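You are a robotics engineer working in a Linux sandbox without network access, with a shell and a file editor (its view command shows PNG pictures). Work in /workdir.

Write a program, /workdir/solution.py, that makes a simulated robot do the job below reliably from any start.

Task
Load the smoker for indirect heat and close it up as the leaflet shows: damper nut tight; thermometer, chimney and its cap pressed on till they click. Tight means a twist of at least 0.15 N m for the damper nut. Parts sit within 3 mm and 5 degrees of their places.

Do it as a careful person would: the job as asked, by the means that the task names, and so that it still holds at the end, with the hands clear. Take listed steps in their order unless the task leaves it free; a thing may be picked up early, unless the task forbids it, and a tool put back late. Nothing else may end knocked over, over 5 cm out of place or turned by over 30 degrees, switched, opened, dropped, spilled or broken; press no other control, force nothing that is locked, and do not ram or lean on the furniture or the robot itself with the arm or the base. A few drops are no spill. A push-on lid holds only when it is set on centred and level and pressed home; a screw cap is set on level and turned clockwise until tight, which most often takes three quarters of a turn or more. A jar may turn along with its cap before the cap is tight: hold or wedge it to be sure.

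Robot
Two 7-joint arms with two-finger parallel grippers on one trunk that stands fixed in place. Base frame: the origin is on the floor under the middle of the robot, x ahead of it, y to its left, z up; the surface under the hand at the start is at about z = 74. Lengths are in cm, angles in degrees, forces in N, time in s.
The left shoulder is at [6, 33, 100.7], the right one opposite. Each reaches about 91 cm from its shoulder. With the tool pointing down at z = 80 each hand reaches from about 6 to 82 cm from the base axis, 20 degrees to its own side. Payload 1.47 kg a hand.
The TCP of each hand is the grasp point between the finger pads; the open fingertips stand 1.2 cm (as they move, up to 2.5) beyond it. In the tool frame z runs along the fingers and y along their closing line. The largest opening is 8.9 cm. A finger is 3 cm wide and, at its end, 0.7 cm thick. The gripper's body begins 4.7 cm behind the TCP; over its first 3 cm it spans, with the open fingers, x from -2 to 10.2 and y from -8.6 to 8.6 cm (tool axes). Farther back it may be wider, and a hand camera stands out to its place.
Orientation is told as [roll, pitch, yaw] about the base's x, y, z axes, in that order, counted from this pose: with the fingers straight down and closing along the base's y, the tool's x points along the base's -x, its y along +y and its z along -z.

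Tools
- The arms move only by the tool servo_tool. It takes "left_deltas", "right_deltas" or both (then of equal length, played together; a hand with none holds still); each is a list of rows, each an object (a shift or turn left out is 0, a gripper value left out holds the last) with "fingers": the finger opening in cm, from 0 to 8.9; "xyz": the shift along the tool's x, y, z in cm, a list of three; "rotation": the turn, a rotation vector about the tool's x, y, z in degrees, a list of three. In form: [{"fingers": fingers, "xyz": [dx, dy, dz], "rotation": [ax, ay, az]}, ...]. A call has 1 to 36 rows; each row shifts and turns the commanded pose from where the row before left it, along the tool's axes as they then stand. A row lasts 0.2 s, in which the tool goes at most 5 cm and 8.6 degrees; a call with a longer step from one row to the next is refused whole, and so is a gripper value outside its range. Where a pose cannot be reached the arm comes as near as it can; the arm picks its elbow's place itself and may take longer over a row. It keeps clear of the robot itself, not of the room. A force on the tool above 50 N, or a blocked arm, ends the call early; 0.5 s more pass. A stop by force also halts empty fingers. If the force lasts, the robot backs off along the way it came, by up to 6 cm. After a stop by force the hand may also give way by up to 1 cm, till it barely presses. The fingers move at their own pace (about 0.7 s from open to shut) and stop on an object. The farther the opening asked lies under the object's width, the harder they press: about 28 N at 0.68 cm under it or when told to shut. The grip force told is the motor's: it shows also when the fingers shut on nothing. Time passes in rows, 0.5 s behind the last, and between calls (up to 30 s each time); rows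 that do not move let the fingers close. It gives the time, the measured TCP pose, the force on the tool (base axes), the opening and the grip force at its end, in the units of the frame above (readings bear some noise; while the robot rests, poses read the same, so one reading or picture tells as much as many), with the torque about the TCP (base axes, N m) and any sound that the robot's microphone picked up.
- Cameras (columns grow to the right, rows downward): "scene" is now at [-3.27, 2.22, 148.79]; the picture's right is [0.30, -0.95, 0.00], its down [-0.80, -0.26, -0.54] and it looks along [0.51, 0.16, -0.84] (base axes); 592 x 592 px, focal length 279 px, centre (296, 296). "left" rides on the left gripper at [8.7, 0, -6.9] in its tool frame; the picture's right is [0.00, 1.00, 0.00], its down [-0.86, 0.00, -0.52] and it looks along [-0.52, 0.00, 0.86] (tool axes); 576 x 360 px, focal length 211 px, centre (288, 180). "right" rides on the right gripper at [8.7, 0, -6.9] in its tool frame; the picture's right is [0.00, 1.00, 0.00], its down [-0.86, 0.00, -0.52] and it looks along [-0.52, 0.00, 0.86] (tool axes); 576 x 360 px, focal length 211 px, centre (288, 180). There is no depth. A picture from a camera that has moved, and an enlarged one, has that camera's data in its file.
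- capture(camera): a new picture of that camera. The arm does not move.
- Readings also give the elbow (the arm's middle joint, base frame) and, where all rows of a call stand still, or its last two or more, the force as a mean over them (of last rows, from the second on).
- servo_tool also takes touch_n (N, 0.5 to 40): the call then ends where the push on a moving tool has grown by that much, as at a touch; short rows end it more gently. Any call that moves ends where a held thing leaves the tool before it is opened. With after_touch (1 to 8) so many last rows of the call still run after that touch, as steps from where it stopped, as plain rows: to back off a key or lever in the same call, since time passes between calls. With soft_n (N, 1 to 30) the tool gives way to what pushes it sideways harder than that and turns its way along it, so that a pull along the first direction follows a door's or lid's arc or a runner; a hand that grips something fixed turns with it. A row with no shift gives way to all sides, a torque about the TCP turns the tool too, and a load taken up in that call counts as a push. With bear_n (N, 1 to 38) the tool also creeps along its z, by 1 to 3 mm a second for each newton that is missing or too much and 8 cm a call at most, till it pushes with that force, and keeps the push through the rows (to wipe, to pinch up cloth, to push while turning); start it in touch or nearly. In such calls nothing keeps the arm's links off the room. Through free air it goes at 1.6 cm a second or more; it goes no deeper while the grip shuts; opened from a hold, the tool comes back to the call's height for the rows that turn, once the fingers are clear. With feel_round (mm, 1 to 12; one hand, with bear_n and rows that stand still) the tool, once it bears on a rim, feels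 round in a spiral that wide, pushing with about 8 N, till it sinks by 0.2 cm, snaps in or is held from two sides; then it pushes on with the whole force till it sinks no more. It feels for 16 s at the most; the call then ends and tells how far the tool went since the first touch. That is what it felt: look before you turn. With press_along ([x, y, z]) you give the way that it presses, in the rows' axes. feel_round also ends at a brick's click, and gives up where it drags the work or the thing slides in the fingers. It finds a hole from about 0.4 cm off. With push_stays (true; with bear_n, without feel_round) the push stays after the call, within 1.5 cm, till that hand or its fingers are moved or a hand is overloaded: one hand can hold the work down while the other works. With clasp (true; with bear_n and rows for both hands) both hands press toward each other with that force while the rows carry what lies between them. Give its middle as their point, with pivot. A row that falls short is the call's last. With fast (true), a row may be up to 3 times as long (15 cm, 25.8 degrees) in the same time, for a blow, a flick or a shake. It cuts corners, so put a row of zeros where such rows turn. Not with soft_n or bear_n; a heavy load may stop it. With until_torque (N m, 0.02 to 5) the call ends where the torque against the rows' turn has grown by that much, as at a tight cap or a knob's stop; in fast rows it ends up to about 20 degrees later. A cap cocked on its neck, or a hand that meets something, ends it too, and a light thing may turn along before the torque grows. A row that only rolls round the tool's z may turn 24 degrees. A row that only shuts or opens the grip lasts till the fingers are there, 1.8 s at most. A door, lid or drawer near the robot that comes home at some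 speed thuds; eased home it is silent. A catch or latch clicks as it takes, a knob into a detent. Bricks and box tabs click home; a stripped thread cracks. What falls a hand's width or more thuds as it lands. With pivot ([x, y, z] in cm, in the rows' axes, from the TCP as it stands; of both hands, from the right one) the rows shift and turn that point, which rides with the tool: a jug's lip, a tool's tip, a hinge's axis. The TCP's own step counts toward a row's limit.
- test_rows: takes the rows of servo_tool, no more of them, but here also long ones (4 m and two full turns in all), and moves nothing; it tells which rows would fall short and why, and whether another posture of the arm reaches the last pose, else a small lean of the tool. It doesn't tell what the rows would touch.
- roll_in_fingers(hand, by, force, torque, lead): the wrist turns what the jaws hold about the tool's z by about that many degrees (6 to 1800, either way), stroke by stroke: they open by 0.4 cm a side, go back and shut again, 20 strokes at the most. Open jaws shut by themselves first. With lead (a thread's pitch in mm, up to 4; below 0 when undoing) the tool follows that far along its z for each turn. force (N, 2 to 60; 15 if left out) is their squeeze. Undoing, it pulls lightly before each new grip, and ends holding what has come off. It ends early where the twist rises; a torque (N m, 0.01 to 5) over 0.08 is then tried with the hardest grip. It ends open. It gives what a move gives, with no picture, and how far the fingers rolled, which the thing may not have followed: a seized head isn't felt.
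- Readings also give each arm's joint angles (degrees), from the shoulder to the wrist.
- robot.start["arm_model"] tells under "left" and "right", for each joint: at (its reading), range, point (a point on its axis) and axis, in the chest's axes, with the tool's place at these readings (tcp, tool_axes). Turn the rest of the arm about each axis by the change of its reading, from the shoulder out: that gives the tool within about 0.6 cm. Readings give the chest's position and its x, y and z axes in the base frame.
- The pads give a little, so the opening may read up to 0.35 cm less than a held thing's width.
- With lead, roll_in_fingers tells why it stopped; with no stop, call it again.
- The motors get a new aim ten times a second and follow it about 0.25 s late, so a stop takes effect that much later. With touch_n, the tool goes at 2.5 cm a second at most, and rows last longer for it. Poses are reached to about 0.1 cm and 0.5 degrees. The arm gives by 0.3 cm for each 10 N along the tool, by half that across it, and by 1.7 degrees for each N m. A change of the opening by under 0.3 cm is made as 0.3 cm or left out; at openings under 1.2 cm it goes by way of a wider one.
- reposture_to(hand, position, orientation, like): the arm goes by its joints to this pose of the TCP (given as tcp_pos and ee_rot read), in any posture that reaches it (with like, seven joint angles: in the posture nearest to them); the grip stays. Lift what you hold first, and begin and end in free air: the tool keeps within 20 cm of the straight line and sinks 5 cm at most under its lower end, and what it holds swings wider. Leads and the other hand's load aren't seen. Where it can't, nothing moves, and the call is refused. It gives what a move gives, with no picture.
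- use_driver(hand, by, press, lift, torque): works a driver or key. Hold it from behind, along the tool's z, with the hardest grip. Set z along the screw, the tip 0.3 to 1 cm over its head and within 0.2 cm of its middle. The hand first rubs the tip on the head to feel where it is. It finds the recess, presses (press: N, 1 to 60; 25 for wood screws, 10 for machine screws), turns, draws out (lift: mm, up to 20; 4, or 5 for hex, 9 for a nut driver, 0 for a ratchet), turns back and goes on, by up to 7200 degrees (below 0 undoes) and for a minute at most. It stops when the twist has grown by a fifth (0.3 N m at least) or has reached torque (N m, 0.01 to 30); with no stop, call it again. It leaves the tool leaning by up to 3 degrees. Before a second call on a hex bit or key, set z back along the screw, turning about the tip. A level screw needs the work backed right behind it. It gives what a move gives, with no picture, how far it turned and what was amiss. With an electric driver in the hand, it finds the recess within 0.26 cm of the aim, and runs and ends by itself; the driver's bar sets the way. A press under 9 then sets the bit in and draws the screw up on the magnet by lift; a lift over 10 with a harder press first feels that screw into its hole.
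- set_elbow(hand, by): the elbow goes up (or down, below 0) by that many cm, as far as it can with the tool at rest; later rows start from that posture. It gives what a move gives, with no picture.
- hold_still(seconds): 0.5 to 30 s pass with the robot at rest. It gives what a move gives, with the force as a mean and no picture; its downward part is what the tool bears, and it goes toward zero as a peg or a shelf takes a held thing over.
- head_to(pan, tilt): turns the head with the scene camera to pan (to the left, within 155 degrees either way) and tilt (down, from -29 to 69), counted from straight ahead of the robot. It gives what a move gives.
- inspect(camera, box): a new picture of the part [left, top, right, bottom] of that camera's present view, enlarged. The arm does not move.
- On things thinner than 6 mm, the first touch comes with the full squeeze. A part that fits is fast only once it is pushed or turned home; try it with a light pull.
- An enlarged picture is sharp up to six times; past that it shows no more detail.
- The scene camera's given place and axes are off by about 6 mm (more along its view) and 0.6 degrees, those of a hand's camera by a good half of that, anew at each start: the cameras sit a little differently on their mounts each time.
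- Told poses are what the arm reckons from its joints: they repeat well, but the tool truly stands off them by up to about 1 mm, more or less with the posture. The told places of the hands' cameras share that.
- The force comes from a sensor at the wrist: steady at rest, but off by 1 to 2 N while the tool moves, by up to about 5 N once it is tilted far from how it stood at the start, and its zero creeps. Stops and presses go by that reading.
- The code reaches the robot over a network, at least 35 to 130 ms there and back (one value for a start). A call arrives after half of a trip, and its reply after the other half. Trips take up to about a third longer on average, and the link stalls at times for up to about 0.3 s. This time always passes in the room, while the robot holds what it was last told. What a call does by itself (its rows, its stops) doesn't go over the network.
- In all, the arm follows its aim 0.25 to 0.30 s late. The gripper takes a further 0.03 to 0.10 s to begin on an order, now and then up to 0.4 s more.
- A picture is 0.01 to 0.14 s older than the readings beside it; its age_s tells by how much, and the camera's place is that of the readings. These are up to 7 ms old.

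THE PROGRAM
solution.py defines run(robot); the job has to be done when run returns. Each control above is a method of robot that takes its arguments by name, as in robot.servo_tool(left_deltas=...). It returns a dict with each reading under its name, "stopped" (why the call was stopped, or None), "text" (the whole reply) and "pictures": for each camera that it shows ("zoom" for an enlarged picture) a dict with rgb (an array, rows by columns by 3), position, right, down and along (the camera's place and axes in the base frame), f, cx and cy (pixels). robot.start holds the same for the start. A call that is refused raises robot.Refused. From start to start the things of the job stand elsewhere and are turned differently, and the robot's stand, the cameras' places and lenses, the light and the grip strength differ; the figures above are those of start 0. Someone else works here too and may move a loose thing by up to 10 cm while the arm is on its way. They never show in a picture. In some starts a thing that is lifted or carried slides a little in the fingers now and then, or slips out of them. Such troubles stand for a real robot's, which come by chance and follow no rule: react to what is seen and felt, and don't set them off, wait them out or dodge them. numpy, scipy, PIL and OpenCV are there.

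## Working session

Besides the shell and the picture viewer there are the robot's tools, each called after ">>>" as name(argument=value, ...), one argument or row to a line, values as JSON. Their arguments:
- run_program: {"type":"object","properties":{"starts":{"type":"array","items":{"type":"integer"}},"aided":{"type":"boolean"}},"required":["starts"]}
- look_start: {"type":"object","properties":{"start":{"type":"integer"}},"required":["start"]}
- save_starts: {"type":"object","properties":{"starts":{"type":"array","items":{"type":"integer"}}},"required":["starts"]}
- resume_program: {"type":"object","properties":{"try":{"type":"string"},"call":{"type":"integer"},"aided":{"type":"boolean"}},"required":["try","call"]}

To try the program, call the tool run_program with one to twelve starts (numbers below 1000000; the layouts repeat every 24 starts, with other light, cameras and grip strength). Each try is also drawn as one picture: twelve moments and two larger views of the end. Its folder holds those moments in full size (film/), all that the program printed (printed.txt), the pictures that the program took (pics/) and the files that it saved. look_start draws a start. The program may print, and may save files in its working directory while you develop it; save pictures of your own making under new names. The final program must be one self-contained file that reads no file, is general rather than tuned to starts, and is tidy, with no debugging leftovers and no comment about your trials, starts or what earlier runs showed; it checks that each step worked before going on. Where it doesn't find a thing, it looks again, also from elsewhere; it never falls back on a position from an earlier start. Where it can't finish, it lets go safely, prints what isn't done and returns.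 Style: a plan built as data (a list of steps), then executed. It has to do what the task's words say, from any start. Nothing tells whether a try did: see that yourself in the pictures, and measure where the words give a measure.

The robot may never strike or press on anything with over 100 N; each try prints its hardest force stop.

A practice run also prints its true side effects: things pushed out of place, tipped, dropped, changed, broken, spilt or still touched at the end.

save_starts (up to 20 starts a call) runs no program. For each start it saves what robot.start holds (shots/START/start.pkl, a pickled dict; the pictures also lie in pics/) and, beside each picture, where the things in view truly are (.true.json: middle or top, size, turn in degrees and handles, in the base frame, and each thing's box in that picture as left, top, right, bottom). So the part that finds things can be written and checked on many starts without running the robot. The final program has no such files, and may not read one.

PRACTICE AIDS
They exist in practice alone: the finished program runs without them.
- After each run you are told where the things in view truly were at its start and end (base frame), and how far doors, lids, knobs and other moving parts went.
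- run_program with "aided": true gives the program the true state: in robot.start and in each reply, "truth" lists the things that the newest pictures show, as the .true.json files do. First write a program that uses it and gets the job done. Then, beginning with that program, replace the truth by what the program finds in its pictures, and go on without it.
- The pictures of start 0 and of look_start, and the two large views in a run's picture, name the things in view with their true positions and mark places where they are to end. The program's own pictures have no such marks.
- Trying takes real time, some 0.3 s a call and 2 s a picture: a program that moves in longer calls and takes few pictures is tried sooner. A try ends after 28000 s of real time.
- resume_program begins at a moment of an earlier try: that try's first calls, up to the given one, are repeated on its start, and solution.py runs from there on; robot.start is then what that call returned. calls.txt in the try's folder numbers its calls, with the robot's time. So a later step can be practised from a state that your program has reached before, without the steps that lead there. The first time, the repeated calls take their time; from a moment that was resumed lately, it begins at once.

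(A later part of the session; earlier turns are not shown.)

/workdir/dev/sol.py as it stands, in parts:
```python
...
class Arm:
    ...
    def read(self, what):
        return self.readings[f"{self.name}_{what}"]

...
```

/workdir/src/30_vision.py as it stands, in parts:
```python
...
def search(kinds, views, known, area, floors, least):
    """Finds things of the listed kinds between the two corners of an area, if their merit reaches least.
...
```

```bash
cd /workdir; cat dev/sm.sh dev/part.sh; sh dev/part.sh 033_start14 737 840 210 | grep -v TRUTH
```

```text
# sm.sh RUN : summary of the steps of all starts of a run
for d in /workdir/runs/$1*; do echo "#### $(basename $d)"; python - $d/log.txt <<'PY'
import sys,re
out=[];cur=''
for l in open(sys.argv[1]):
    l=l.rstrip()
    if l.startswith('== step'):
        m=re.match(r'== step (\d+) (\w+) (?:the )?(.*?)(?: in its place| within reach| home)? call (\d+)',l); out.append(f"|{m[1]} {'' if m[2]=='put' else m[2]+' '}{m[3].split()[-1][:5]} c{m[4]}")
    elif 'TRUE offset' in l:
        m=re.search(r'\[(.*)\] yaw (\S+) tilt (\S+)',l); v=[round(10*float(x)) for x in m[1].split()]; out.append(f"T{v[0]},{v[1]},{v[2]}/{m[2]}"+(f"/t{m[3]}" if float(m[3])>1.5 else ''))
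    elif 'degrees off' in l: m=re.search(r'([\d.]+) (?:mm|cm) and ([\d.]+)',l); out.append(f"e{float(m[1])*(10 if ' cm ' in l else 1):.1f}/{float(m[2]):.0f}")
    elif 'SLID' in l: out.append('SLID')
    elif 'TRUTH moved' in l: out.append('\n   '+re.sub(r'\s+',' ',l)+'\n')
    elif not l.startswith(' ') or l.startswith('  File'): out.append('\n   !'+l[:170]+'\n')
print(re.sub(r'\n\s*\n','\n',' '.join(out)))
PY
done
# part.sh RUN FROMCALL TOCALL [width]: compact log between two calls
awk -v a=$2 -v b=$3 '{ if (match($0,/^   c[0-9]+ /)) c=substr($0,5,RLENGTH-5)+0; if (c>=a && c<=b) print }' /workdir/runs/$1/log.txt | sed -E 's/ [TJ]\[[^]]*\]//g; s/ e1[0-9][0-9] / /; s/ +/ /g; s/row ([0-9]+) \((left|right) hand\)/row \1/' | cut -c1-${4:-190}
 c739 1055s l 12 p[79.66,3.57,93.97] r[0.0,31.0,160.4] F[0.5,0.2,-0.5] w8.89 g0.1 
 c742 1061s l 25 p[70.39,13.18,98.98] r[0.1,-10.8,-40.1] F[0.4,0.1,-0.5] w8.89 g0.0 
 c745 1063s l 8 p[72.35,21.3,94.5] r[-0.1,-24.0,-59.9] F[0.6,0.0,-0.6] w8.89 g0.1 
 freely v[209, 210, 211] 1.6s vent damper [83.29 2.2 74.4 ] yaw 18 tilt 0 sup 0.68 | truth d[-0.01 -0.1 0. ] yaw -72.0 tilt 0
SLIDE firebox [-4. 0.]
 c748 1070s l 14 p[54.71,12.41,93.29] r[0.1,0.1,-89.2] F[0.5,0.1,-0.6] w2.03 g0.1 
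 c749 1072s l 4 p[54.84,12.36,89.1] r[0.0,0.1,-89.2] F[0.3,0.3,-0.4] w2.03 g0.0 
 c750 1073s l 5 {'touch_n': 4} p[54.76,12.45,87.28] r[0.1,-0.3,-88.7] F[0.2,0.1,-0.5] w2.03 g0.1 
 c751 1074s l 2 p[54.82,12.46,87.3] r[0.3,-0.3,-89.1] F[-0.6,0.6,-0.2] w0.86 g28.1 
 c752 1078s l 15 p[51.92,12.63,87.47] r[2.0,-0.3,-88.9] F[26.2,0.0,-3.4] w0.82 g27.9 
 c753 1080s l 5 p[51.04,12.59,87.55] r[0.5,-0.3,-88.6] F[28.1,1.7,-6.8] w0.86 g27.7 
 c754 1081s l 2 p[50.99,12.59,87.61] r[0.6,-0.4,-88.6] F[0.3,0.4,-0.5] w1.4 g0.0 
 c755 1083s l 4 p[49.66,12.21,89.17] r[-1.9,-0.1,-89.0] F[0.3,0.0,-0.5] w1.4 g0.1 
Trying to bring the vent damper within reach: the left arm did not get there: it fell short.
== step 18 bring the vent damper within reach call 755 t 1082.7 real 1201
 c757 1089s l 22 p[79.63,3.45,86.06] r[0.1,31.4,160.0] F[0.4,0.4,-0.5] w8.85 g0.0 
 c760 1094s l 25 p[66.43,2.18,99.07] r[0.2,-10.7,-0.1] F[0.3,0.2,-0.5] w8.85 g0.0 
 c763 1103s l 36 p[71.46,18.53,95.17] r[15.7,-14.1,-105.6] F[0.2,0.1,-0.4] w8.85 g0.1 
 c764 1105s l 8 p[72.26,21.3,94.47] r[0.0,-24.1,-59.9] F[0.3,0.1,-0.4] w8.85 g0.0 
 freely v[212, 213, 214] 1.6s vent damper [83.3 2.2 74.4] yaw 18 tilt 0 sup 0.69 | truth d[-0. -0.1 0. ] yaw -72.0 tilt 0
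 c767 1116s l 30 p[26.03,51.82,110.25] r[0.2,-0.2,100.0] F[0.4,0.2,-0.6] w8.85 g0.1 
 c769 1125s r 36 p[79.01,-1.78,88.06] r[-18.4,47.9,-156.1] F[-0.8,-0.1,-0.3] w0.0 g22.3 
 c770 1127s r 5 p[82.38,1.46,83.33] r[-23.9,50.0,-162.2] F[-0.5,0.2,-0.7] w0.0 g22.3 
 c771 1128s r 4 p[82.44,1.42,79.31] r[-23.9,50.0,-162.2] F[-0.6,0.0,-0.4] w0.0 g22.7 
 c772 1131s r 15 {'touch_n': 2.5} p[82.46,1.42,77.41] r[-23.9,50.0,-161.7] F[-0.6,0.3,0.5] w0.0 g22.5 row 13: TOUCH 
 c773 1132s r 3 {'bear_n': 3} p[82.43,1.44,77.41] r[-23.9,50.3,-161.7] F[-0.3,0.3,2.5] w0.0 g23.0 
 c774 1140s r 36 {'bear_n': 3} p[79.89,-0.89,77.42] r[-24.2,50.2,-161.8] F[0.5,1.5,2.6] w0.0 g22.6 
 c775 1143s r 11 {'bear_n': 3} p[79.1,-1.59,77.41] r[-24.3,50.0,-161.8] F[0.1,0.9,2.7] w0.0 g22.8 
 c776 1144s r 4 {'bear_n': 3} p[79.16,-1.67,77.41] r[-24.4,49.9,-161.8] F[-1.0,1.5,2.8] w0.0 g22.6 
 c777 1146s r 3 p[79.13,-1.93,78.29] r[-24.1,49.7,-161.8] F[-0.3,0.3,-0.3] w0.0 g22.4 
 c778 1147s r 4 p[79.13,-1.87,83.32] r[-24.1,49.7,-161.8] F[-0.3,0.1,-0.2] w0.0 g22.5 
 c780 1151s r 11 p[76.53,-2.3,93.98] r[0.3,31.0,-160.0] F[-0.3,-0.2,-0.4] w8.89 g0.1 
 c783 1157s r 25 p[63.22,-1.0,99.0] r[0.2,-11.0,0.0] F[-0.3,0.0,-0.6] w8.89 g0.1 
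 c786 1165s r 36 p[70.4,-13.6,98.97] r[-7.7,-6.1,104.5] F[-0.9,0.2,0.0] w8.89 g0.0 
 c787 1167s r 8 p[71.7,-15.69,98.97] r[0.4,-10.7,59.9] F[-0.7,0.2,-0.4] w8.89 g0.1 
 freely v[215, 216, 217] 1.5s vent damper [79.93 -1.03 74.32] yaw 18 tilt 1 sup 0.66 | truth d[ 0.03 -0.13 -0.08] yaw -72.0 tilt 0
== step 19 bring the damper nut within reach call 788 t 1167.1 real 1302
== step 20 bring the thermometer within reach call 788 t 1167.1 real 1302
== step 21 bring the chimney pipe within reach call 788 t 1167.1 real 1302
== step 22 bring the chimney cap within reach call 788 t 1167.1 real 1302
== step 23 push the firebox back call 788 t 1167.1 real 1302
SLIDE firebox [ 3.73 -0.16]
 c790 1176s r 30 p[25.96,-52.06,109.89] r[0.2,-0.1,-99.9] F[-0.9,0.3,-0.2] w8.89 g0.1 
 c791 1178s r reposture_to {'position': [26.0,-52.0,110.0],'orientation': [0.0,0.0,-99.99999999999999],'like': [10,-50,-30,127,-23,97,-95]} p[26.02,-52.05,110.0] r[0.0,-0.1,-100.0] F[-0.4,-0.1,-0.4] w8.89 g0.0 
 c793 1185s l 27 p[51.01,12.49,93.33] r[0.2,0.1,91.6] F[0.2,0.1,-0.2] w2.03 g0.0 
 c794 1186s l 4 p[51.03,12.47,89.11] r[-0.2,0.0,91.6] F[0.1,0.1,-0.3] w2.03 g0.0 
 c795 1188s l 5 {'touch_n': 4} p[51.04,12.59,87.34] r[-0.2,0.0,91.1] F[0.1,0.1,-0.4] w2.03 g0.2 
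 c796 1189s l 2 p[50.97,12.55,87.32] r[-0.6,-0.1,91.3] F[-2.4,0.1,0.5] w0.82 g28.0 
 c797 1192s l 14 p[51.09,12.46,87.25] r[1.7,-0.7,91.4] F[-2.7,-1.2,0.0] w0.9 g28.2 row 9: the force on the tool passed its limit at 53 N (the readings are from after the stop); the commanded pose is now the mea
 c798 1194s l 14 p[51.19,12.43,87.2] r[2.8,-0.8,91.4] F[-3.4,-1.1,1.1] w0.9 g28.0 row 9: the force on the tool passed its limit at 54 N (the readings are from after the stop); the commanded pose is now the meas
 c799 1196s l 2 p[51.19,12.43,87.21] r[2.7,-0.7,91.5] F[0.1,0.2,-0.3] w1.48 g0.0 
 c800 1197s l 4 p[51.35,12.46,89.17] r[3.2,-0.6,91.4] F[0.1,0.1,-0.4] w1.48 g0.0 
 c801 1198s l 4 p[51.36,12.42,95.2] r[3.2,-0.6,91.5] F[0.0,0.1,-0.5] w1.48 g0.1 
 c803 1202s l 12 p[59.84,14.11,106.2] r[0.2,31.0,100.0] F[0.3,0.0,-0.4] w8.85 g0.1 
 c806 1207s l 17 p[46.67,10.32,102.55] r[-0.2,-11.0,-0.3] F[0.1,0.1,-0.3] w8.85 g0.0 
 refit v218,219 firebox s0.58 n2 at[60.28 10.32 81.44] yaw -88.4 tilt 0.0 d[-0.14 0.01 0. ] | truth d[-0.02 -0.08 0.09] yaw -88.0 tilt 0
SLIDE firebox [ 3.65 -0.11]
 c809 1212s l 19 p[51.02,12.47,93.22] r[0.3,-0.1,91.6] F[0.1,0.0,-0.3] w2.03 g0.0 
 c810 1214s l 4 p[51.1,12.42,89.16] r[-0.2,-0.2,91.6] F[0.2,0.2,-0.3] w2.03 g0.1 
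 c811 1215s l 5 {'touch_n': 4} p[51.13,12.41,87.29] r[0.3,0.0,91.6] F[0.2,0.1,-0.4] w2.03 g0.1 
 c812 1216s l 2 p[51.11,12.42,87.29] r[-0.1,0.0,91.5] F[-0.5,0.6,-0.3] w0.86 g27.9 
 c813 1219s l 14 p[51.3,12.23,87.15] r[1.9,-0.3,91.6] F[-2.2,-2.1,-0.4] w0.9 g28.3 row 9: the force on the tool passed its limit at 55 N (the readings are from after the stop); the commanded pose is now the mea
 c814 1221s l 13 p[51.95,12.02,87.08] r[2.3,-0.4,92.2] F[11.4,-6.3,-0.5] w0.9 g28.1 row 9: the force on the tool passed its limit at 52 N (the readings are from after the stop); the commanded pose is now the me
 c815 1223s l 2 p[51.94,12.02,87.06] r[2.2,-0.3,92.3] F[0.0,0.2,-0.3] w1.44 g0.1 
 c816 1224s l 4 p[51.55,12.18,89.02] r[3.7,-0.5,91.3] F[0.3,-0.1,-0.5] w1.44 g0.1 
 c817 1226s l 4 p[51.59,12.2,95.11] r[3.7,-0.5,91.3] F[0.1,0.0,-0.6] w1.44 g0.0 
 c819 1230s l 12 p[60.49,13.84,106.24] r[0.0,31.0,100.0] F[0.1,0.0,-0.3] w8.85 g0.2 
 c822 1234s l 17 p[47.35,10.04,102.53] r[0.0,-10.7,0.0] F[0.1,0.1,-0.4] w8.85 g0.0 
 refit v220,221 firebox s0.59 n2 at[61.06 10.19 81.44] yaw -87.6 tilt 0.0 d[-0.08 0.16 0. ] | truth d[-0.04 -0.11 0.09] yaw -88.0 tilt 0
SLIDE firebox [ 2.9 -0.04]
 c825 1240s l 19 p[51.9,12.17,93.29] r[-0.1,0.0,92.7] F[0.0,-0.1,-0.3] w1.99 g0.0 
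 c826 1241s l 4 p[51.87,12.05,89.09] r[-0.1,0.0,92.1] F[0.2,0.1,-0.3] w1.99 g0.0 
 c827 1242s l 2 p[51.83,12.17,89.09] r[-0.1,0.0,92.1] F[0.3,0.1,-0.4] w1.99 g0.1 
 c828 1244s l 5 {'touch_n': 4} p[51.86,12.13,87.29] r[0.4,0.1,92.7] F[0.2,0.0,-0.4] w1.99 g0.0 
 c829 1245s l 2 p[51.89,12.14,87.29] r[-0.3,0.1,92.4] F[2.8,0.2,-0.5] w0.86 g27.9 
 c830 1247s l 11 p[52.05,12.01,87.13] r[1.9,-0.7,92.4] F[-4.3,1.5,3.3] w0.9 g27.6 row 9: the force on the tool passed its limit at 52 N (the readings are from after the stop); the commanded pose is now the meas
 c831 1250s l 11 p[52.85,11.78,87.05] r[1.7,-0.4,92.9] F[14.5,-6.9,-1.1] w0.9 g27.8 row 9: the force on the tool passed its limit at 53 N (the readings are from after the stop); the commanded pose is now the me
 c832 1252s l 2 p[52.84,11.78,87.04] r[1.5,-0.3,93.0] F[0.2,0.0,-0.3] w1.44 g0.0 
 c833 1253s l 4 p[52.27,12.0,89.09] r[3.2,-0.8,92.2] F[0.4,0.1,-0.5] w1.44 g0.0 
 c834 1254s l 4 p[52.29,12.04,95.08] r[3.1,-0.8,92.2] F[0.2,0.0,-0.4] w1.44 g0.0 
 c836 1258s l 12 p[61.42,13.7,106.27] r[0.2,31.2,100.0] F[0.4,0.2,-0.4] w8.89 g0.1 
 c839 1263s l 17 p[48.24,9.89,102.45] r[-0.2,-10.6,0.2] F[0.3,0.2,-0.5] w8.89 g0.1 
 refit v222,223 firebox s0.55 n2 at[62.02 10.05 81.44] yaw -86.9 tilt 0.0 d[-0.02 0.14 0. ] | truth d[ 0.02 -0.05 0.09] yaw -87.0 tilt 0
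Trying to push the firebox back: it does not slide.
== step 23 push the firebox back call 840 t 1262.7 real 1424
SLIDE firebox [1.97 0.01]
```

```bash
cd /workdir; python - <<'EOF'
s=open('dev/sm.sh').read()
s=s.replace("""    elif 'TRUTH moved' in l: out.append('\\n   '+re.sub(r'\\s+',' ',l)+'\\n')
""","""    elif 'TRUTH moved' in l:
        c=l.split()[-1]; m=re.search(r'moved (.*?) \\[(.*?)\\] -> \\[(.*?)\\] tilt (\\S+)',l); a,b=([float(x) for x in m[k].split()] for k in (2,3))
        if 'firebox' in l: cur=c
        if 'firebox' in l or c!=cur: out.append(f"<{m[1].split()[-1][:5]} {','.join('%.1f'%(y-x) for x,y in zip(a,b))}"+(f" t{m[4]}" if float(m[4]) else '')+f" c{c}>")
""")
s=s.replace("out.append('\\n   !'+l[:170]+'\\n')","out.append('' if l.startswith('Not done') and any('Not done' in o for o in out) else '\\n   !'+l[:170]+'\\n')")
open('dev/sm.sh','w').write(s)
EOF
grep -n "def pose_freely" -A42 src/30_vision.py; sh dev/part.sh 033_start16 676 908 230 | grep -v "TRUTH\|^ c[0-9]* [0-9]*s [lr] [0-9]* p"
```

```text
497:def pose_freely(thing, views, known, heights):
498-    """Fits a small thing that may lie any way, trying many tilts; a rest on one of the heights is preferred."""
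499-    kind, earlier, options = thing.kind, thing.pose, []
500-    for tilt in (0, 25, 50, 75, 100, 130, 180):
501-        for heading in np.arange(0, 360, 45 if 0 < tilt < 180 else 360):
502-            lean = frame(yaw=heading) @ turn(y=tilt) @ frame(yaw=yaw_of(thing.pose) - heading)
503-            guess = Thing(kind, frame(*thing.middle) @ lean @ frame(*-kind.shape.middle))
504-            fit([guess], views, known, ANY_WAY, 0.8, most=80)
505-            options.append(guess)
506-    options = sorted(options, key=lambda guess: -guess.support)[:4]
507-    for guess in options:
508-        fit([guess], views, known, ANY_WAY, 0.3)
509-    best = max(options, key=lambda guess: guess.support)
510-    thing.pose, thing.support = best.pose, 0.93 * best.support
511-    for guess, flip, rest, height in product(options[:2], kind.flips, kind.rests, heights):
512-        pose = guess.pose @ flip
513-        if abs(tilt_of(pose) - tilt_of(rest)) < 12:
514-            heading = np.degrees(np.arctan2(pose[1, 2], pose[0, 2])) if tilt_of(rest) else yaw_of(pose)
515-            resting = Thing(kind, frame(*guess.middle[:2], height, heading) @ rest)
516-            if abs(resting.middle[2] - guess.middle[2]) < 0.5:
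517-                fit([resting], views, known, ON_TABLE, 0.3)
518-                if resting.support > thing.support:
519-                    thing.pose, thing.support = resting.pose, resting.support
520-    if thing.sided:
521-        thing.pose = nearest_turn(kind, thing.pose, earlier)
522-    straighten(thing)
 freely v[193, 194, 195] 1.7s damper nut [ 77.01 -21.21 75. ] yaw -4 tilt 1 sup 0.36 
 refit v198,197,196 fittings board s0.33 n6 at[ 64.41 -22.79 75.5 ] yaw 90.0 tilt 0.0 d[ 0.01 0.15 -0. ]
 refit v196,198,197 chimney cap s0.50 n6 at[67.15 -8.63 76.6 ] yaw 0.1 tilt 0.0 d[ 0. 0.01 -0. ]
 search 1 least 0.55 0.6s: 
 search 1 least 0.43 0.7s: 
 search 1 least 0.33 0.7s: 
 hunt v[196, 197, 198] 2.6s: damper nut [ 76.79 -21.06 75.18] yaw 35 tilt 4 sup 0.31; damper nut [ 76.85 -21.03 75.15] yaw -144 tilt 1 sup 0.31; damper nut [ 76.73 -21.04 75.21] yaw 33 tilt 12 sup 0.27; damper nut [ 76.74 -21.1 75
 freely v[199, 200, 201] 1.9s damper nut [ 76.9 -21.09 75.17] yaw 32 tilt 1 sup 0.39 
Trying to put the damper nut in its place: the damper nut is not where it was.
== step 26 put the damper nut in its place call 706 t 995.5 real 1127
 c709 1009s r reposture_to {'position': [26.0,-52.0,110.0],'orientation': [0.0,0.0,-99.99999999999999],'like': [10,-50,-30,127,-23,97,-95]} p[25.95,-51.97,110.02] r[-0.1,-0.2,-100.0] F[0.2,0.3,-0.8] w8.84 g0.0 
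 refit v202,203 lid s0.77 n3 at[48.6 17.51 90.65] yaw -85.4 tilt 0.0 d[-0.01 0.02 -0. ] | truth d[-0. -0.09 -0.05] yaw -86.0 tilt 0
 fit v204,205,206,207,208,209,210,211,212,213,214,215,216,217,218,219 bench sup 0.61 at[56.37 17.06 96. ] yaw -0.0 tilt 0.0 d[0.08 0.17 0. ] r[ 0. -0. 0.1]
 refit v205,204,210,214 firebox s0.63 n6 at[48.74 15.13 81.44] yaw -85.7 tilt 0.0 d[-0.02 0.01 -0. ] | truth d[0.04 0.03 0.09] yaw -86.0 tilt 0
 refit v215,209,214,213 fittings board s0.48 n6 at[ 64.41 -22.8 75.5 ] yaw 90.0 tilt 0.0 d[ 0. -0. -0.]
 refit v219,213,212,218 thermometer GONE s0.19 n5 at[71.09 10.99 75.55] yaw 0.2 tilt 0.0 d[0. 0. 0.]
 refit v219,217,218,216 chimney pipe s0.60 n6 at[72.7 32.7 75.95] yaw -73.0 tilt 90.0 d[-0.02 0. -0. ]
 refit v213,212,215,210 chimney cap s0.63 n6 at[67.15 -8.64 76.6 ] yaw 0.0 tilt 0.0 d[ 0. -0.01 -0. ]
 search 2 least 0.55 3.0s: 
 search 2 least 0.43 2.8s: damper nut [ 76.49 -21.23 74.8 ] yaw 1 tilt 0 sup 0.68; thermometer [71.22 11.57 75.18] yaw 66 tilt 49 sup 0.50
 fit v204,205,206,207,208,209,210,211,212,213,214,215,216,217,218,219 firebox sup 0.60 at[48.73 15.03 81.44] yaw -85.9 tilt 0.0 d[-0.01 -0.1 -0. ] r[-0. -0. -0.2] | truth d[ 0.03 -0.07 0.09] yaw -86.0 tilt 0
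 fit v205,172,173,204,210,214 firebox sup 0.58 at[48.73 14.97 81.44] yaw -85.9 tilt 0.0 d[-0. -0.07 -0. ] r[-0. -0. -0.] | truth d[ 0.03 -0.13 0.09] yaw -86.0 tilt 0
 fit v12,215,197,198,10,6 fittings board sup 0.48 at[ 64.45 -22.8 75.5 ] yaw 90.0 tilt 0.0 d[ 0.05 -0.01 -0. ] r[-0. 0. 0.]
 fit v215,213,214,212,208 damper nut sup 0.70 at[ 76.54 -21.22 74.8 ] yaw 1.5 tilt 0.0 d[0.05 0.01 0. ] r[ 0. -0. 0.6]
 fit v219,213,218,212,204 thermometer sup 0.51 at[71.22 11.58 75.18] yaw 65.7 tilt 49.0 d[0. 0.01 0. ] r[ 0. -0. -0.7]
 fit v16,219,217,14,15,218 chimney pipe sup 0.58 at[72.72 32.7 75.95] yaw -73.1 tilt 90.0 d[ 0.02 0. -0. ] r[ 0. 0. -0.1]
 fit v213,10,12,196,198,8 chimney cap sup 0.46 at[67.19 -8.63 76.6 ] yaw 0.2 tilt 0.0 d[ 0.04 0. -0. ] r[-0. 0. 0.2]
 freely v[220, 221, 222] 1.8s damper nut [ 76.75 -20.97 75.06] yaw 4 tilt 1 sup 0.39 
 refit v224,225,223 fittings board GONE s0.29 n6 at[ 64.45 -22.8 75.5 ] yaw 90.0 tilt 0.0 d[0. 0. 0.]
 refit v223,225,224 chimney cap s0.49 n6 at[67.19 -8.63 76.6 ] yaw -3.3 tilt 0.0 d[-0. 0. -0.]
 search 1 least 0.55 0.6s: 
 search 1 least 0.43 0.6s: 
 search 1 least 0.33 0.6s: 
 search 1 least 0.55 0.4s: 
 search 1 least 0.43 0.4s: 
 search 1 least 0.33 0.4s: 
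 hunt v[223, 224, 225] 2.5s: damper nut [ 76.8 -21.03 75.15] yaw -145 tilt 1 sup 0.31; damper nut [ 76.81 -21.05 75.13] yaw 34 tilt 2 sup 0.30; damper nut [ 76.56 -21.16 75.36] yaw 39 tilt 6 sup 0.26
 freely v[226, 227, 228] 1.7s damper nut [ 76.66 -21.08 75.24] yaw -158 tilt 4 sup 0.41 
 choose 0.2s damper nut [ 76.66 -21.08 75.24] yaw -158 tilt 4 sup 0.41 right cost 1.74 open 4.4 drop 0.00 tilts 26/30/0 tip[-0.32 0. 0.54] to [47.99 25. 92.95]
 refit v229 damper nut s0.45 n1 at[ 76.52 -21.45 75.24] yaw -159.6 tilt 4.2 d[-0.14 -0.37 -0. ]
 c788 1137s r 8 {'touch_n': 4} p[75.81,-21.75,81.28] r[0.0,25.7,-157.6] F[0.5,-0.1,-0.7] w4.32 g0.1 
 c789 1138s r 4 {'touch_n': 4} p[75.81,-21.71,79.72] r[-0.6,25.8,-157.9] F[0.4,0.0,-0.6] w4.32 g0.1 
 refit v230 damper nut s0.36 n2 at[ 76.57 -21.39 75.24] yaw -156.4 tilt 4.2 d[ 0.05 0.06 -0. ]
 c791 1140s r 7 {'touch_n': 4} p[75.84,-21.7,77.25] r[0.0,26.2,-157.6] F[0.4,0.1,-0.7] w4.32 g0.0 
 load v232 damper nut at[-0.18 0. 2.16] s0.56 
 refit v234,233,235 chimney cap s0.43 n6 at[67.19 -8.66 76.6 ] yaw -3.4 tilt 0.0 d[-0.01 -0.03 -0. ]
 search 1 least 0.55 0.7s: 
 search 1 least 0.43 0.7s: 
 search 1 least 0.33 0.7s: 
 search 1 least 0.55 0.5s: 
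 search 1 least 0.43 0.5s: damper nut [68.11 2.41 75.16] yaw -93 tilt 50 sup 0.48
 hunt v[233, 234, 235] 4.6s: damper nut [68.05 2.35 75.37] yaw -54 tilt 177 sup 0.46; damper nut [68.05 2.34 75.37] yaw -48 tilt 176 sup 0.45; damper nut [68.07 2.31 74.82] yaw 123 tilt 4 sup 0.43; damper nut [68.07 2.32 74.82] ya
 c820 1192s r reposture_to {'position': [26.0,-52.0,110.0],'orientation': [0.0,0.0,-99.99999999999999],'like': [10,-50,-30,127,-23,97,-95]} p[25.97,-52.01,110.0] r[0.2,-0.1,-99.8] F[0.3,0.3,-0.7] w8.87 g0.1 
 freely v[236, 237, 238] 1.9s damper nut [68.18 2.84 74.56] yaw -92 tilt 1 sup 0.50 
Trying to put the damper nut in its place: the damper nut left the fingers.
== step 26 put the damper nut in its place call 823 t 1199.2 real 1364
 fit v239,240,241,242,243,244,245,246,247,248,249,250,251,252,253,254 bench sup 0.60 at[56.37 17.08 96. ] yaw -0.0 tilt 0.0 d[0. 0.02 0. ] r[ 0. -0. -0.]
 refit v240,239,245,246 firebox s0.65 n6 at[48.75 15.16 81.44] yaw -85.7 tilt 0.0 d[ 0.02 0.19 -0. ] | truth d[0.05 0.06 0.09] yaw -86.0 tilt 0
 refit v248,254,250,246 damper nut s0.48 n4 at[67.97 2.54 74.56] yaw -91.3 tilt 0.8 d[-0.21 -0.3 0. ]
 refit v248,254,247,240 thermometer s0.48 n6 at[71.19 11.6 75.18] yaw 63.7 tilt 49.0 d[-0.03 0.02 0. ]
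 refit v254,252,253,251 chimney pipe s0.58 n6 at[72.73 32.69 75.95] yaw -73.0 tilt 90.0 d[ 0.01 -0.01 0. ]
 refit v248,250,246,247 chimney cap s0.58 n6 at[67.19 -8.64 76.6 ] yaw -4.3 tilt 0.0 d[ 0. 0.02 -0. ]
 search 1 least 0.55 1.6s: 
 search 1 least 0.43 1.6s: 
 search 1 least 0.33 1.6s: fittings board [ 64.76 -16.52 75.5 ] yaw -90 tilt 0 sup 0.54
 fit v239,240,241,242,243,244,245,246,247,248,249,250,251,252,253,254 firebox sup 0.58 at[48.74 15.07 81.44] yaw -85.7 tilt 0.0 d[-0. -0.09 0. ] r[-0. 0. 0.] | truth d[ 0.04 -0.03 0.09] yaw -86.0 tilt 0
 fit v240,205,172,173,239,204 firebox sup 0.63 at[48.74 15.14 81.44] yaw -85.7 tilt 0.0 d[-0. 0.08 -0. ] r[-0. 0. -0.] | truth d[0.04 0.04 0.09] yaw -86.0 tilt 0
 fit v250,248,244,249,247 fittings board sup 0.60 at[ 64.47 -16.56 75.5 ] yaw -89.9 tilt 0.0 d[-0.29 -0.05 -0. ] r[ 0. -0. 0.1]
 fit v248,254,250,246 damper nut sup 0.50 at[68.01 2.49 74.56] yaw -92.3 tilt 0.8 d[ 0.04 -0.05 0. ] r[-0. 0. -1.]
 fit v248,219,213,254,247,240 thermometer sup 0.49 at[71.19 11.58 75.18] yaw 63.7 tilt 49.0 d[ 0. -0.02 0. ] r[ 0. -0. 0.]
 fit v254,16,219,217,14,252 chimney pipe sup 0.57 at[72.73 32.68 75.95] yaw -73.0 tilt 90.0 d[-0. -0.01 0. ] r[ 0. 0. -0.]
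 fit v234,233,213,10,248,12 chimney cap sup 0.59 at[67.21 -8.67 76.6 ] yaw -4.3 tilt 0.0 d[ 0.02 -0.02 -0. ] r[ 0. -0. -0.]
 refit v255,256 lid s0.82 n5 at[48.66 17.51 90.65] yaw -85.6 tilt 0.0 d[ 0.07 -0.21 -0. ] | truth d[ 0.06 -0.09 -0.05] yaw -86.0 tilt 0
 freely v[257, 258, 259] 1.7s damper nut [68.2 2.62 74.8 ] yaw 150 tilt 179 sup 0.58 
 choose 0.1s damper nut [68.2 2.62 74.8 ] yaw 150 tilt 179 sup 0.58 None
Trying to put the damper nut in its place: there is no way to grip the damper nut.
== step 26 put the damper nut in its place call 874 t 1269.9 real 1446
 refit v260,261 lid s0.76 n6 at[48.57 17.5 90.65] yaw -85.4 tilt 0.0 d[-0.09 -0.01 -0. ] | truth d[-0.03 -0.1 -0.05] yaw -86.0 tilt 0
 freely v[262, 263, 264] 1.6s damper nut [68.18 2.62 74.8 ] yaw 134 tilt 178 sup 0.56 
 choose 0.1s damper nut [68.18 2.62 74.8 ] yaw 134 tilt 178 sup 0.56 None
Trying to put the damper nut in its place: there is no way to grip the damper nut.
== step 26 put the damper nut in its place call 889 t 1300.3 real 1482
 refit v265,266 lid s0.77 n6 at[48.63 17.51 90.65] yaw -85.5 tilt 0.0 d[ 0.05 0.01 -0. ] | truth d[ 0.03 -0.09 -0.05] yaw -86.0 tilt 0
 freely v[267, 268, 269] 1.8s damper nut [68.18 2.61 74.79] yaw -180 tilt 179 sup 0.58 
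 choose 0.1s damper nut [68.18 2.61 74.79] yaw -180 tilt 179 sup 0.58 None
Trying to put the damper nut in its place: there is no way to grip the damper nut.
 c908 1347s l reposture_to {'position': [26.0,52.0,110.0],'orientation': [0.0,0.0,100.0],'like': [10,-50,-30,127,-23,97,-95]} p[26.0,52.0,110.01] r[0.1,0.1,99.8] F[-0.2,0.2,1.1] w8.87 g0.0 
Not done: put the damper nut in its place.
Not done: tighten the damper nut.
Not done: put the thermometer in its place.
Not done: press the thermometer home.
Not done: put the chimney pipe in its place.
Not done: stand the chimney pipe the right way up.
Not done: press the chimney pipe home.
Not done: put the chimney cap in its place.
Not done: press the chimney cap home.
END calls 908 t 1347.3 real 1534
```

```bash
cd /workdir; wc -l src/*.py; cat src/80_job.py
```

```text
    28 src/00_head.py
   206 src/10_geometry.py
   266 src/20_models.py
   522 src/30_vision.py
   214 src/40_arm.py
   262 src/50_planning.py
   267 src/60_scene.py
   438 src/70_handling.py
   403 src/80_job.py
  2606 total
# --------------------------------------------------------------------------------------------- job

ATTEMPTS = 8
TOLERANCE = np.array([0.3, 5])    # how far and by what angle a part may be off its place


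class Job:
    """Works through a plan. A step is taken again if it suffers a setback, or if its part has left its place."""

    def __init__(self, robot, plan):
        self.plan = plan
        self.scene = Scene(robot, [FIREBOX, BOARD] + [step.part for step in plan if isinstance(step, Put)])
        self.handler = Handler(self.scene)
        self.done = {}            # the thing that each finished step has dealt with
        self.tries = Counter()

    @property
    def left(self):
        return [step for step in self.plan if step not in self.done]

    def work(self):
        while self.left and self.tries[self.left[0]] < ATTEMPTS:
            self.attempt(self.left[0])
            self.done = {step: part for step, part in self.done.items() if not part or part.base}

    def attempt(self, step):
        self.tries[step] += 1
        try:
            self.empty_hands()
            if self.tries[step] % 3 == 0:
                self.scene.survey()
            self.done[step] = step.perform(self)
            del self.tries[step]
            if self.handler.jolted:
                self.review()
        except Exception as setback:
            print(f"Trying to {step}: {setback}.")

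    def review(self):
        """Looks whether a fall has knocked a part out of its place."""
        scene, self.handler.jolted = self.scene, False
        views = scene.look_round(self.the(FIREBOX).middle, 15, 3)
        for step, part in self.done.items():
            if isinstance(step, Put) and not part.fast and scene.shows(views, part):
                part.views = ()
                if not scene.refit(part, views, IN_PLACE, gain=0.15) and not step.fit.entry:
                    scene.look_for(part)
                elif not step.sits_well(self, part, 1.3):
                    part.base = None

    def empty_hands(self):
        for arm in self.scene.arms:
            if arm.load:
                self.handler.lay_down(arm)

    def retire(self):
        """Lets go of whatever is held and takes the hands clear."""
        with suppress(Setback):
            self.empty_hands()
        for arm in self.scene.arms:
            with suppress(Setback):
                self.scene.park(arm)

    def the(self, kind):
        return self.scene.find([thing for thing in self.scene.inventory if thing.kind is kind])[0]

    def loose(self, kind):
        return self.scene.find([thing for thing in self.scene.inventory if thing.kind is kind and not thing.base])

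    def next_up(self, kind):
        """The loose parts of a kind that may be taken: not those that lie at a place, and strays in the firebox first."""
        puts, parts = [step for step in self.left if isinstance(step, Put) and step.part is kind], self.loose(kind)
        parts = [part for part in parts if not any(put.accepts(self, part) for put in puts)] or parts
        return [part for part in parts if part.middle[2] > TABLE + 3 and lies_over(part.middle, self.the(FIREBOX))] or parts

    def make_room(self, cost):
        """Draws the firebox, if it is open, to where a cost is clearly less. Tells whether it did."""
        return not self.the(LID).base and self.handler.make_room(self.the(FIREBOX), cost)

    def reopen(self):
        """Takes the lid off again, so that what has got behind the smoker can be fetched."""
        if self.the(LID).base and self.handler.stage(self.the(LID)):
            self.done = {step: part for step, part in self.done.items() if not isinstance(step, (Fetch, PushBack))}


class Survey:
    def __str__(self):
        return "find the parts"

    def perform(self, job):
        for _ in range(3):
            if job.scene.things != job.scene.inventory:
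                job.scene.survey()


@dataclass(frozen=True, eq=False)
class Put:
    part: Kind
    onto: Kind
    place: tuple                  # of the part's origin, in the frame of what it goes onto
    fit: Fit = Fit()

    def __str__(self):
        return f"put the {self.part.name} in its place"

    def goal(self, job):
        return job.the(self.onto).pose @ frame(*self.place)

    def goals(self, job):
        """The goal, and the poses in which the part may be let go over it when the fingers find no room."""
        goal, pivot, angle = self.goal(job), frame(*self.part.shape.middle), self.part.may_tip
        leans = [turn(**{axis: sign * angle}) for axis, sign in product("xy", BOTH) if angle]
        return [goal] + [goal @ pivot @ lean @ inverse(pivot) for lean in leans]

    def perform(self, job):
        scene, base = job.scene, job.the(self.onto)
        if job.tries[self] > 1 or not base.views:
            scene.examine(base)
        for part in job.loose(self.part):
            if self.accepts(job, part):
                return self.verify(job, part, scene.look_round(part.middle, self.part.shape.radius + 2, 1))
        transfer = self.prepare(job)
        arm, part, clicks = transfer.arm, transfer.part, scene.clicks
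        with job.handler.holding(transfer):
            Landing(job.handler, transfer, base, self.fit).land()
            job.handler.let_go(arm)
        part.fast, part.sided = self.fit.pin and scene.clicks > clicks, False
        return self.verify(job, part, [arm.look_at(part)])

    def prepare(self, job):
        """A transfer of a part to the place. If there is no good one, the firebox or the part is shifted first."""
        handler = job.handler
        for _ in range(5):
            parts = job.next_up(self.part)
            if self.part not in (BRIQUETTE, STICK) or job.tries[self] > 1:
                job.scene.examine(parts[0])
            transfer = handler.choose(parts, self.goals(job), self.fit.max_tilt)
            part = transfer.part if transfer else parts[0]
            tight = not transfer or transfer.cost > TIGHT and self.part is not BRIQUETTE
            if tight and job.make_room(lambda: self.access(job, part)):
                continue
            if (not transfer or handler.mishaps(transfer)) and (self.stage(job, part) or handler.extricate(part)):
                continue
            if transfer:
                return transfer
            break
        if job.tries[self] > 1 and handler.access(part) > TIGHT:
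            job.reopen()
        raise Setback(f"there is no way to grip the {self.part.name}")

    def access(self, job, part):
        """What it costs to get at a part and at its place; more if no one grip will do for both."""
        handler, goals, max_tilt = job.handler, self.goals(job), self.fit.max_tilt
        return (handler.access(part) + min(handler.access(part, goal, max_tilt) for goal in goals)
                + TIGHT * (not handler.options([part], goals, max_tilt)))

    def stage(self, job, part):
        """Moves a part to where it lies handy for its place. Tells whether there was a way."""
        goals, others = self.goals(job), job.scene.besides(part)
        return job.handler.stage(part, lambda trial: transfers(job.scene.arms, trial, goals, [*others, trial], self.fit.max_tilt))

    def seat(self, job, part):
        return nearest_turn(part.kind, self.goal(job), part.pose)

    def offset(self, job, part):
        """How far and by what angle a part is off its place."""
        seat = self.seat(job, part)
        return np.array([length(apply(seat, part.kind.shape.middle) - part.middle), gap(seat, part.pose)[1]])

    def sits_well(self, job, part, share=1.0):
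        """Whether a part lies within a share of the tolerance of its place."""
        return np.all(self.offset(job, part) <= share * TOLERANCE)

    def accepts(self, job, part):
        """Whether a part lies so near its place that there is no use in setting it in again."""
        share = 2.5 if part.kind in (BRIQUETTE, BASKET, PAN) else np.interp(job.tries[self], (2, 3, 4), (0.75, 1, 2.5))
        return not part.sided and self.sits_well(job, part, share)

    def measure(self, job, part, views):
        """Finds out how a part lies that has been left in its place, from more sides if there is a doubt."""
        scene, seat = job.scene, self.seat(job, part)
        level = slide(seat, part.pose, part.kind.shape.middle) @ seat
        scene.relocate(part, nearest_turn(part.kind, level, self.goal(job)))
        part.views = ()
        scene.refit(part, views, IN_PLACE, 0.5, gain=0 if part.kind.may_drop else 0.1)
        if part.kind is BRIQUETTE or part.support < SURE or not self.sits_well(job, part, 0.6):
            loose = part.stack[1:]
            views += scene.look_round(part.middle, part.kind.shape.radius + 2, 2, [11] * (len(loose) > 1))
            for thing in loose:
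                thing.views = ()
                scene.refit(thing, views, IN_PLACE, 0.6)
            if not scene.refit(part, views, ANY_WAY, gain=0.1):
                scene.look_for(part)
                raise Setback(f"the {part.kind.name} is not in its place")
        print(f"The {part.kind.name} is {{:.2f}} cm and {{:.1f}} degrees off its place.".format(*self.offset(job, part)))

    def verify(self, job, part, views):
        """Makes sure that a part sits in its place. A briquette is slid there; another part has to be set in again."""
        part.base = job.the(self.onto)
        try:
            self.measure(job, part, views)
            for share in (0.6, 0.7, 0.8, 0.9, 1, 1):
                if part.kind is BRIQUETTE and not self.sits_well(job, part, share):
                    with suppress(OutOfReach):
                        self.measure(job, part, [job.handler.drag(part, self.seat(job, part)).look_at(part)])
            if not (part.fast or self.accepts(job, part)):
                raise Setback(f"the {part.kind.name} is off its place")
        except Setback:
            part.base = None
            raise
        return part


@dataclass(frozen=True, eq=False)
class Centre:
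    """Slides a part that has some play to the middle of its place."""
    put: Put

    def __str__(self):
        return f"centre the {self.put.part.name}"

    def perform(self, job):
        part = job.the(self.put.part)
        for share in (0.6, 0.7, 0.8):
            if not self.put.sits_well(job, part, share):
                motion = slide(part.pose, self.put.seat(job, part), part.kind.shape.middle)
                job.handler.shove(part, part.kind.holds[0], motion)
        if not self.put.sits_well(job, part) and job.tries[self] < 3:
            raise Setback(f"the {part.kind.name} is off its place")


@dataclass(frozen=True, eq=False)
class Fetch:
    """Moves a part out from behind the smoker while that is open, if the lid would bar the way to it."""
    part: Kind
    lid: Put

    def __str__(self):
        return f"bring the {self.part.name} within reach"

    def barred(self, job, part):
        scene, box = job.scene, job.the(FIREBOX)
        with scene.supposing(box, job.handler.berth(box)), scene.supposing(job.the(LID), self.lid.goal(job)):
            return not part.base and job.handler.access(part) > TIGHT

    def perform(self, job):
        part = job.the(self.part)
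        if self.barred(job, part):
            job.scene.examine(part)
            job.make_room(lambda: job.handler.access(part))
        if self.barred(job, part) and not job.handler.stage(part) and job.handler.extricate(part):
            job.handler.stage(part)


class PushBack:
    """Slides the firebox back toward where it stood, if it has been drawn far from there."""

    def __str__(self):
        return "push the firebox back"

    def perform(self, job):
        box = job.the(FIREBOX)
        for _ in range(3):
            if gap(box.pose, job.handler.berth(box))[0] < 0.5:
                return None
            job.handler.slide_firebox(box, job.handler.berth(box))
        raise Setback("it does not slide")


@dataclass(frozen=True, eq=False)
class Tighten:
    part: Kind
    torque: float                 # N m
    lead: float                   # mm

    def __str__(self):
        return f"tighten the {self.part.name}"

    def perform(self, job):
        nut = job.the(self.part)
        upright = self.part.holds[0]._replace(depths=(0.3,), pitches=(0,))
        arm = job.handler.grip_in_place(nut, upright, lambda arm, poses: np.abs(arm.heading(poses)[1] - 130) / 40)
        try:
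            arm.servo([{"rotation": [0, 0, 10]}] * 9 + [{}], bear_n=4)
            for _ in range(4):
                reply = arm.call("roll_in_fingers", hand=arm.name, by=1080, force=15, torque=self.torque, lead=self.lead)
                if "torque asked for" in str(reply["stopped"]):
                    return nut
        finally:
            nut.base.views = ()
            job.handler.let_go(arm)
        raise Setback(f"the {self.part.name} does not get tight")


@dataclass(frozen=True, eq=False)
class TryOn:
    """Tells a tube's like ends apart: the catch in the one that belongs on top keeps the cap from going right in."""
    part: Kind
    cap: Put
    deepest: float                # how far the cap goes into that end

    def __str__(self):
        return f"stand the {self.part.name} the right way up"

    def perform(self, job):
        tube, transfer, clicks = job.the(self.part), self.cap.prepare(job), job.scene.clicks
        with job.handler.holding(transfer):
            Landing(job.handler, transfer, tube.base, self.cap.fit).land()
            if job.scene.clicks > clicks:
                transfer.part.fast = True
                job.handler.let_go(transfer.arm)
                return tube
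            depth = self.gauge(transfer.arm)
            job.handler.put_back(transfer)
        print(f"The {self.cap.part.name} goes {depth:.2f} cm into the {self.part.name}.")
        if depth > self.deepest:
            tube.pose, tube.base, tube.sided = tube.pose @ self.part.flips[1], None, True
            raise Setback("it is upside down")
        return tube

    def gauge(self, arm):
        """Sets the cap in hand by turns on the rim and into the tube, till the heights repeat. Returns their difference."""
        inside, heights = arm.pose, [arm.pose[2, 3]]
        on_rim = raised(min((inside @ frame(y=1.8 * side) for side in BOTH), key=lambda pose: pose[0, 3]), self.deepest)
        for spot in [on_rim, inside] * 3:
            arm.move(raised(arm.pose, on_rim[2, 3] + 0.8 - arm.pose[2, 3]), step=0.7)
            arm.align(raised(spot, arm.pose[2, 3] - spot[2, 3]))
            if not arm.feel_to(raised(spot, -0.6), 2.5, 0.08):
                break
            heights.append(arm.pose[2, 3])
            if len(heights) > 2 and abs(heights[-1] - heights[-3]) < 0.035:
                depth = abs(heights[-2] - (heights[-1] + heights[-3]) / 2)
                if abs(depth - self.deepest) < 0.2:
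                    return depth
        raise Setback(f"the {self.cap.part.name} does not sit steadily on it")


@dataclass(frozen=True, eq=False)
class Press:
    part: Kind

    def __str__(self):
        return f"press the {self.part.name} home"

    def perform(self, job):
        part = job.the(self.part)
        if not part.fast:
            clicks, part.base.views = job.scene.clicks, ()
            topmost = max((thing for thing in job.scene.things if length((thing.middle - part.middle)[:2]) < 1),
                          key=lambda thing: thing.middle[2])
            with job.handler.touching(topmost, topmost.kind.straddle) as arm:
                for force in (16, 26, 36):
                    if job.scene.clicks == clicks:
                        arm.bear_down(force)
            if job.scene.clicks == clicks:
                raise Setback(f"the {self.part.name} did not click")
            part.fast = True
        return part


CELLS = ((-2.62, 5.03), (-2.62, -5.03), (-2.62, 0), (2.62, 0), (2.62, 5.03), (2.62, -5.03))
DEEP = Fit(6.9, slack=1.5)
SET_BASKET = Put(BASKET, FIREBOX, (-7.2, 0, 2.9), DEEP)
SET_PAN = Put(PAN, FIREBOX, (7.2, 0, 2.9), DEEP)
CLOSE_UP = Put(LID, FIREBOX, (0, 0, 11.5), Fit(0.8))
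SET_CAP = Put(CAP, LID, (8.8, 4, 6.2 + PIPE_LENGTH - 0.96), Fit(1.0, pin=True))
PLAN = [
    Survey(),
    SET_BASKET,
    Centre(SET_BASKET),
    *(Put(BRIQUETTE, BASKET, (x, y, 0.4), Fit(1.7)) for x, y in CELLS),
    Centre(SET_BASKET),
    *(Put(STICK, BASKET, (x, 0, 3.2)) for x in (-2.62, 2.62)),
    SET_PAN,
    Centre(SET_PAN),
    Put(BAFFLE, FIREBOX, (0, 0, 2.9), DEEP),
    Put(CUP, FIREBOX, (16.33, 0, 4.25), Fit(2.35, detour=(0.5, 0))),
    Put(GRATE, FIREBOX, (0, 0, 9.8), Fit(2.5)),
    Put(MEAT, FIREBOX, (7.2, 0, 10.27)),
    *(Fetch(part, CLOSE_UP) for part in (DAMPER, NUT, THERMOMETER, PIPE, CAP)),
    PushBack(),
    CLOSE_UP,
    Put(DAMPER, LID, (-7.5, 0, 6.2), Fit(2.1, pin=True)),
    Put(NUT, LID, (-7.5, 0, 7.45), Fit(0.85, pin=True)),
    Tighten(NUT, torque=0.22, lead=1),
    Put(THERMOMETER, LID, (6.6, -4.2, 7), Fit(1.2, pin=True)),
    Press(THERMOMETER),
    Put(PIPE, LID, (8.8, 4, 6.2), Fit(1.3, pin=True, max_tilt=50)),
    TryOn(PIPE, SET_CAP, deepest=0.84),
    Press(PIPE),
    SET_CAP,
    Press(CAP),
]


def run(robot):
    job = Job(robot, PLAN)
    try:
        job.work()
    finally:
        job.retire()
        for task in dict.fromkeys(map(str, job.left)):
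            print(f"Not done: {task}.")
```

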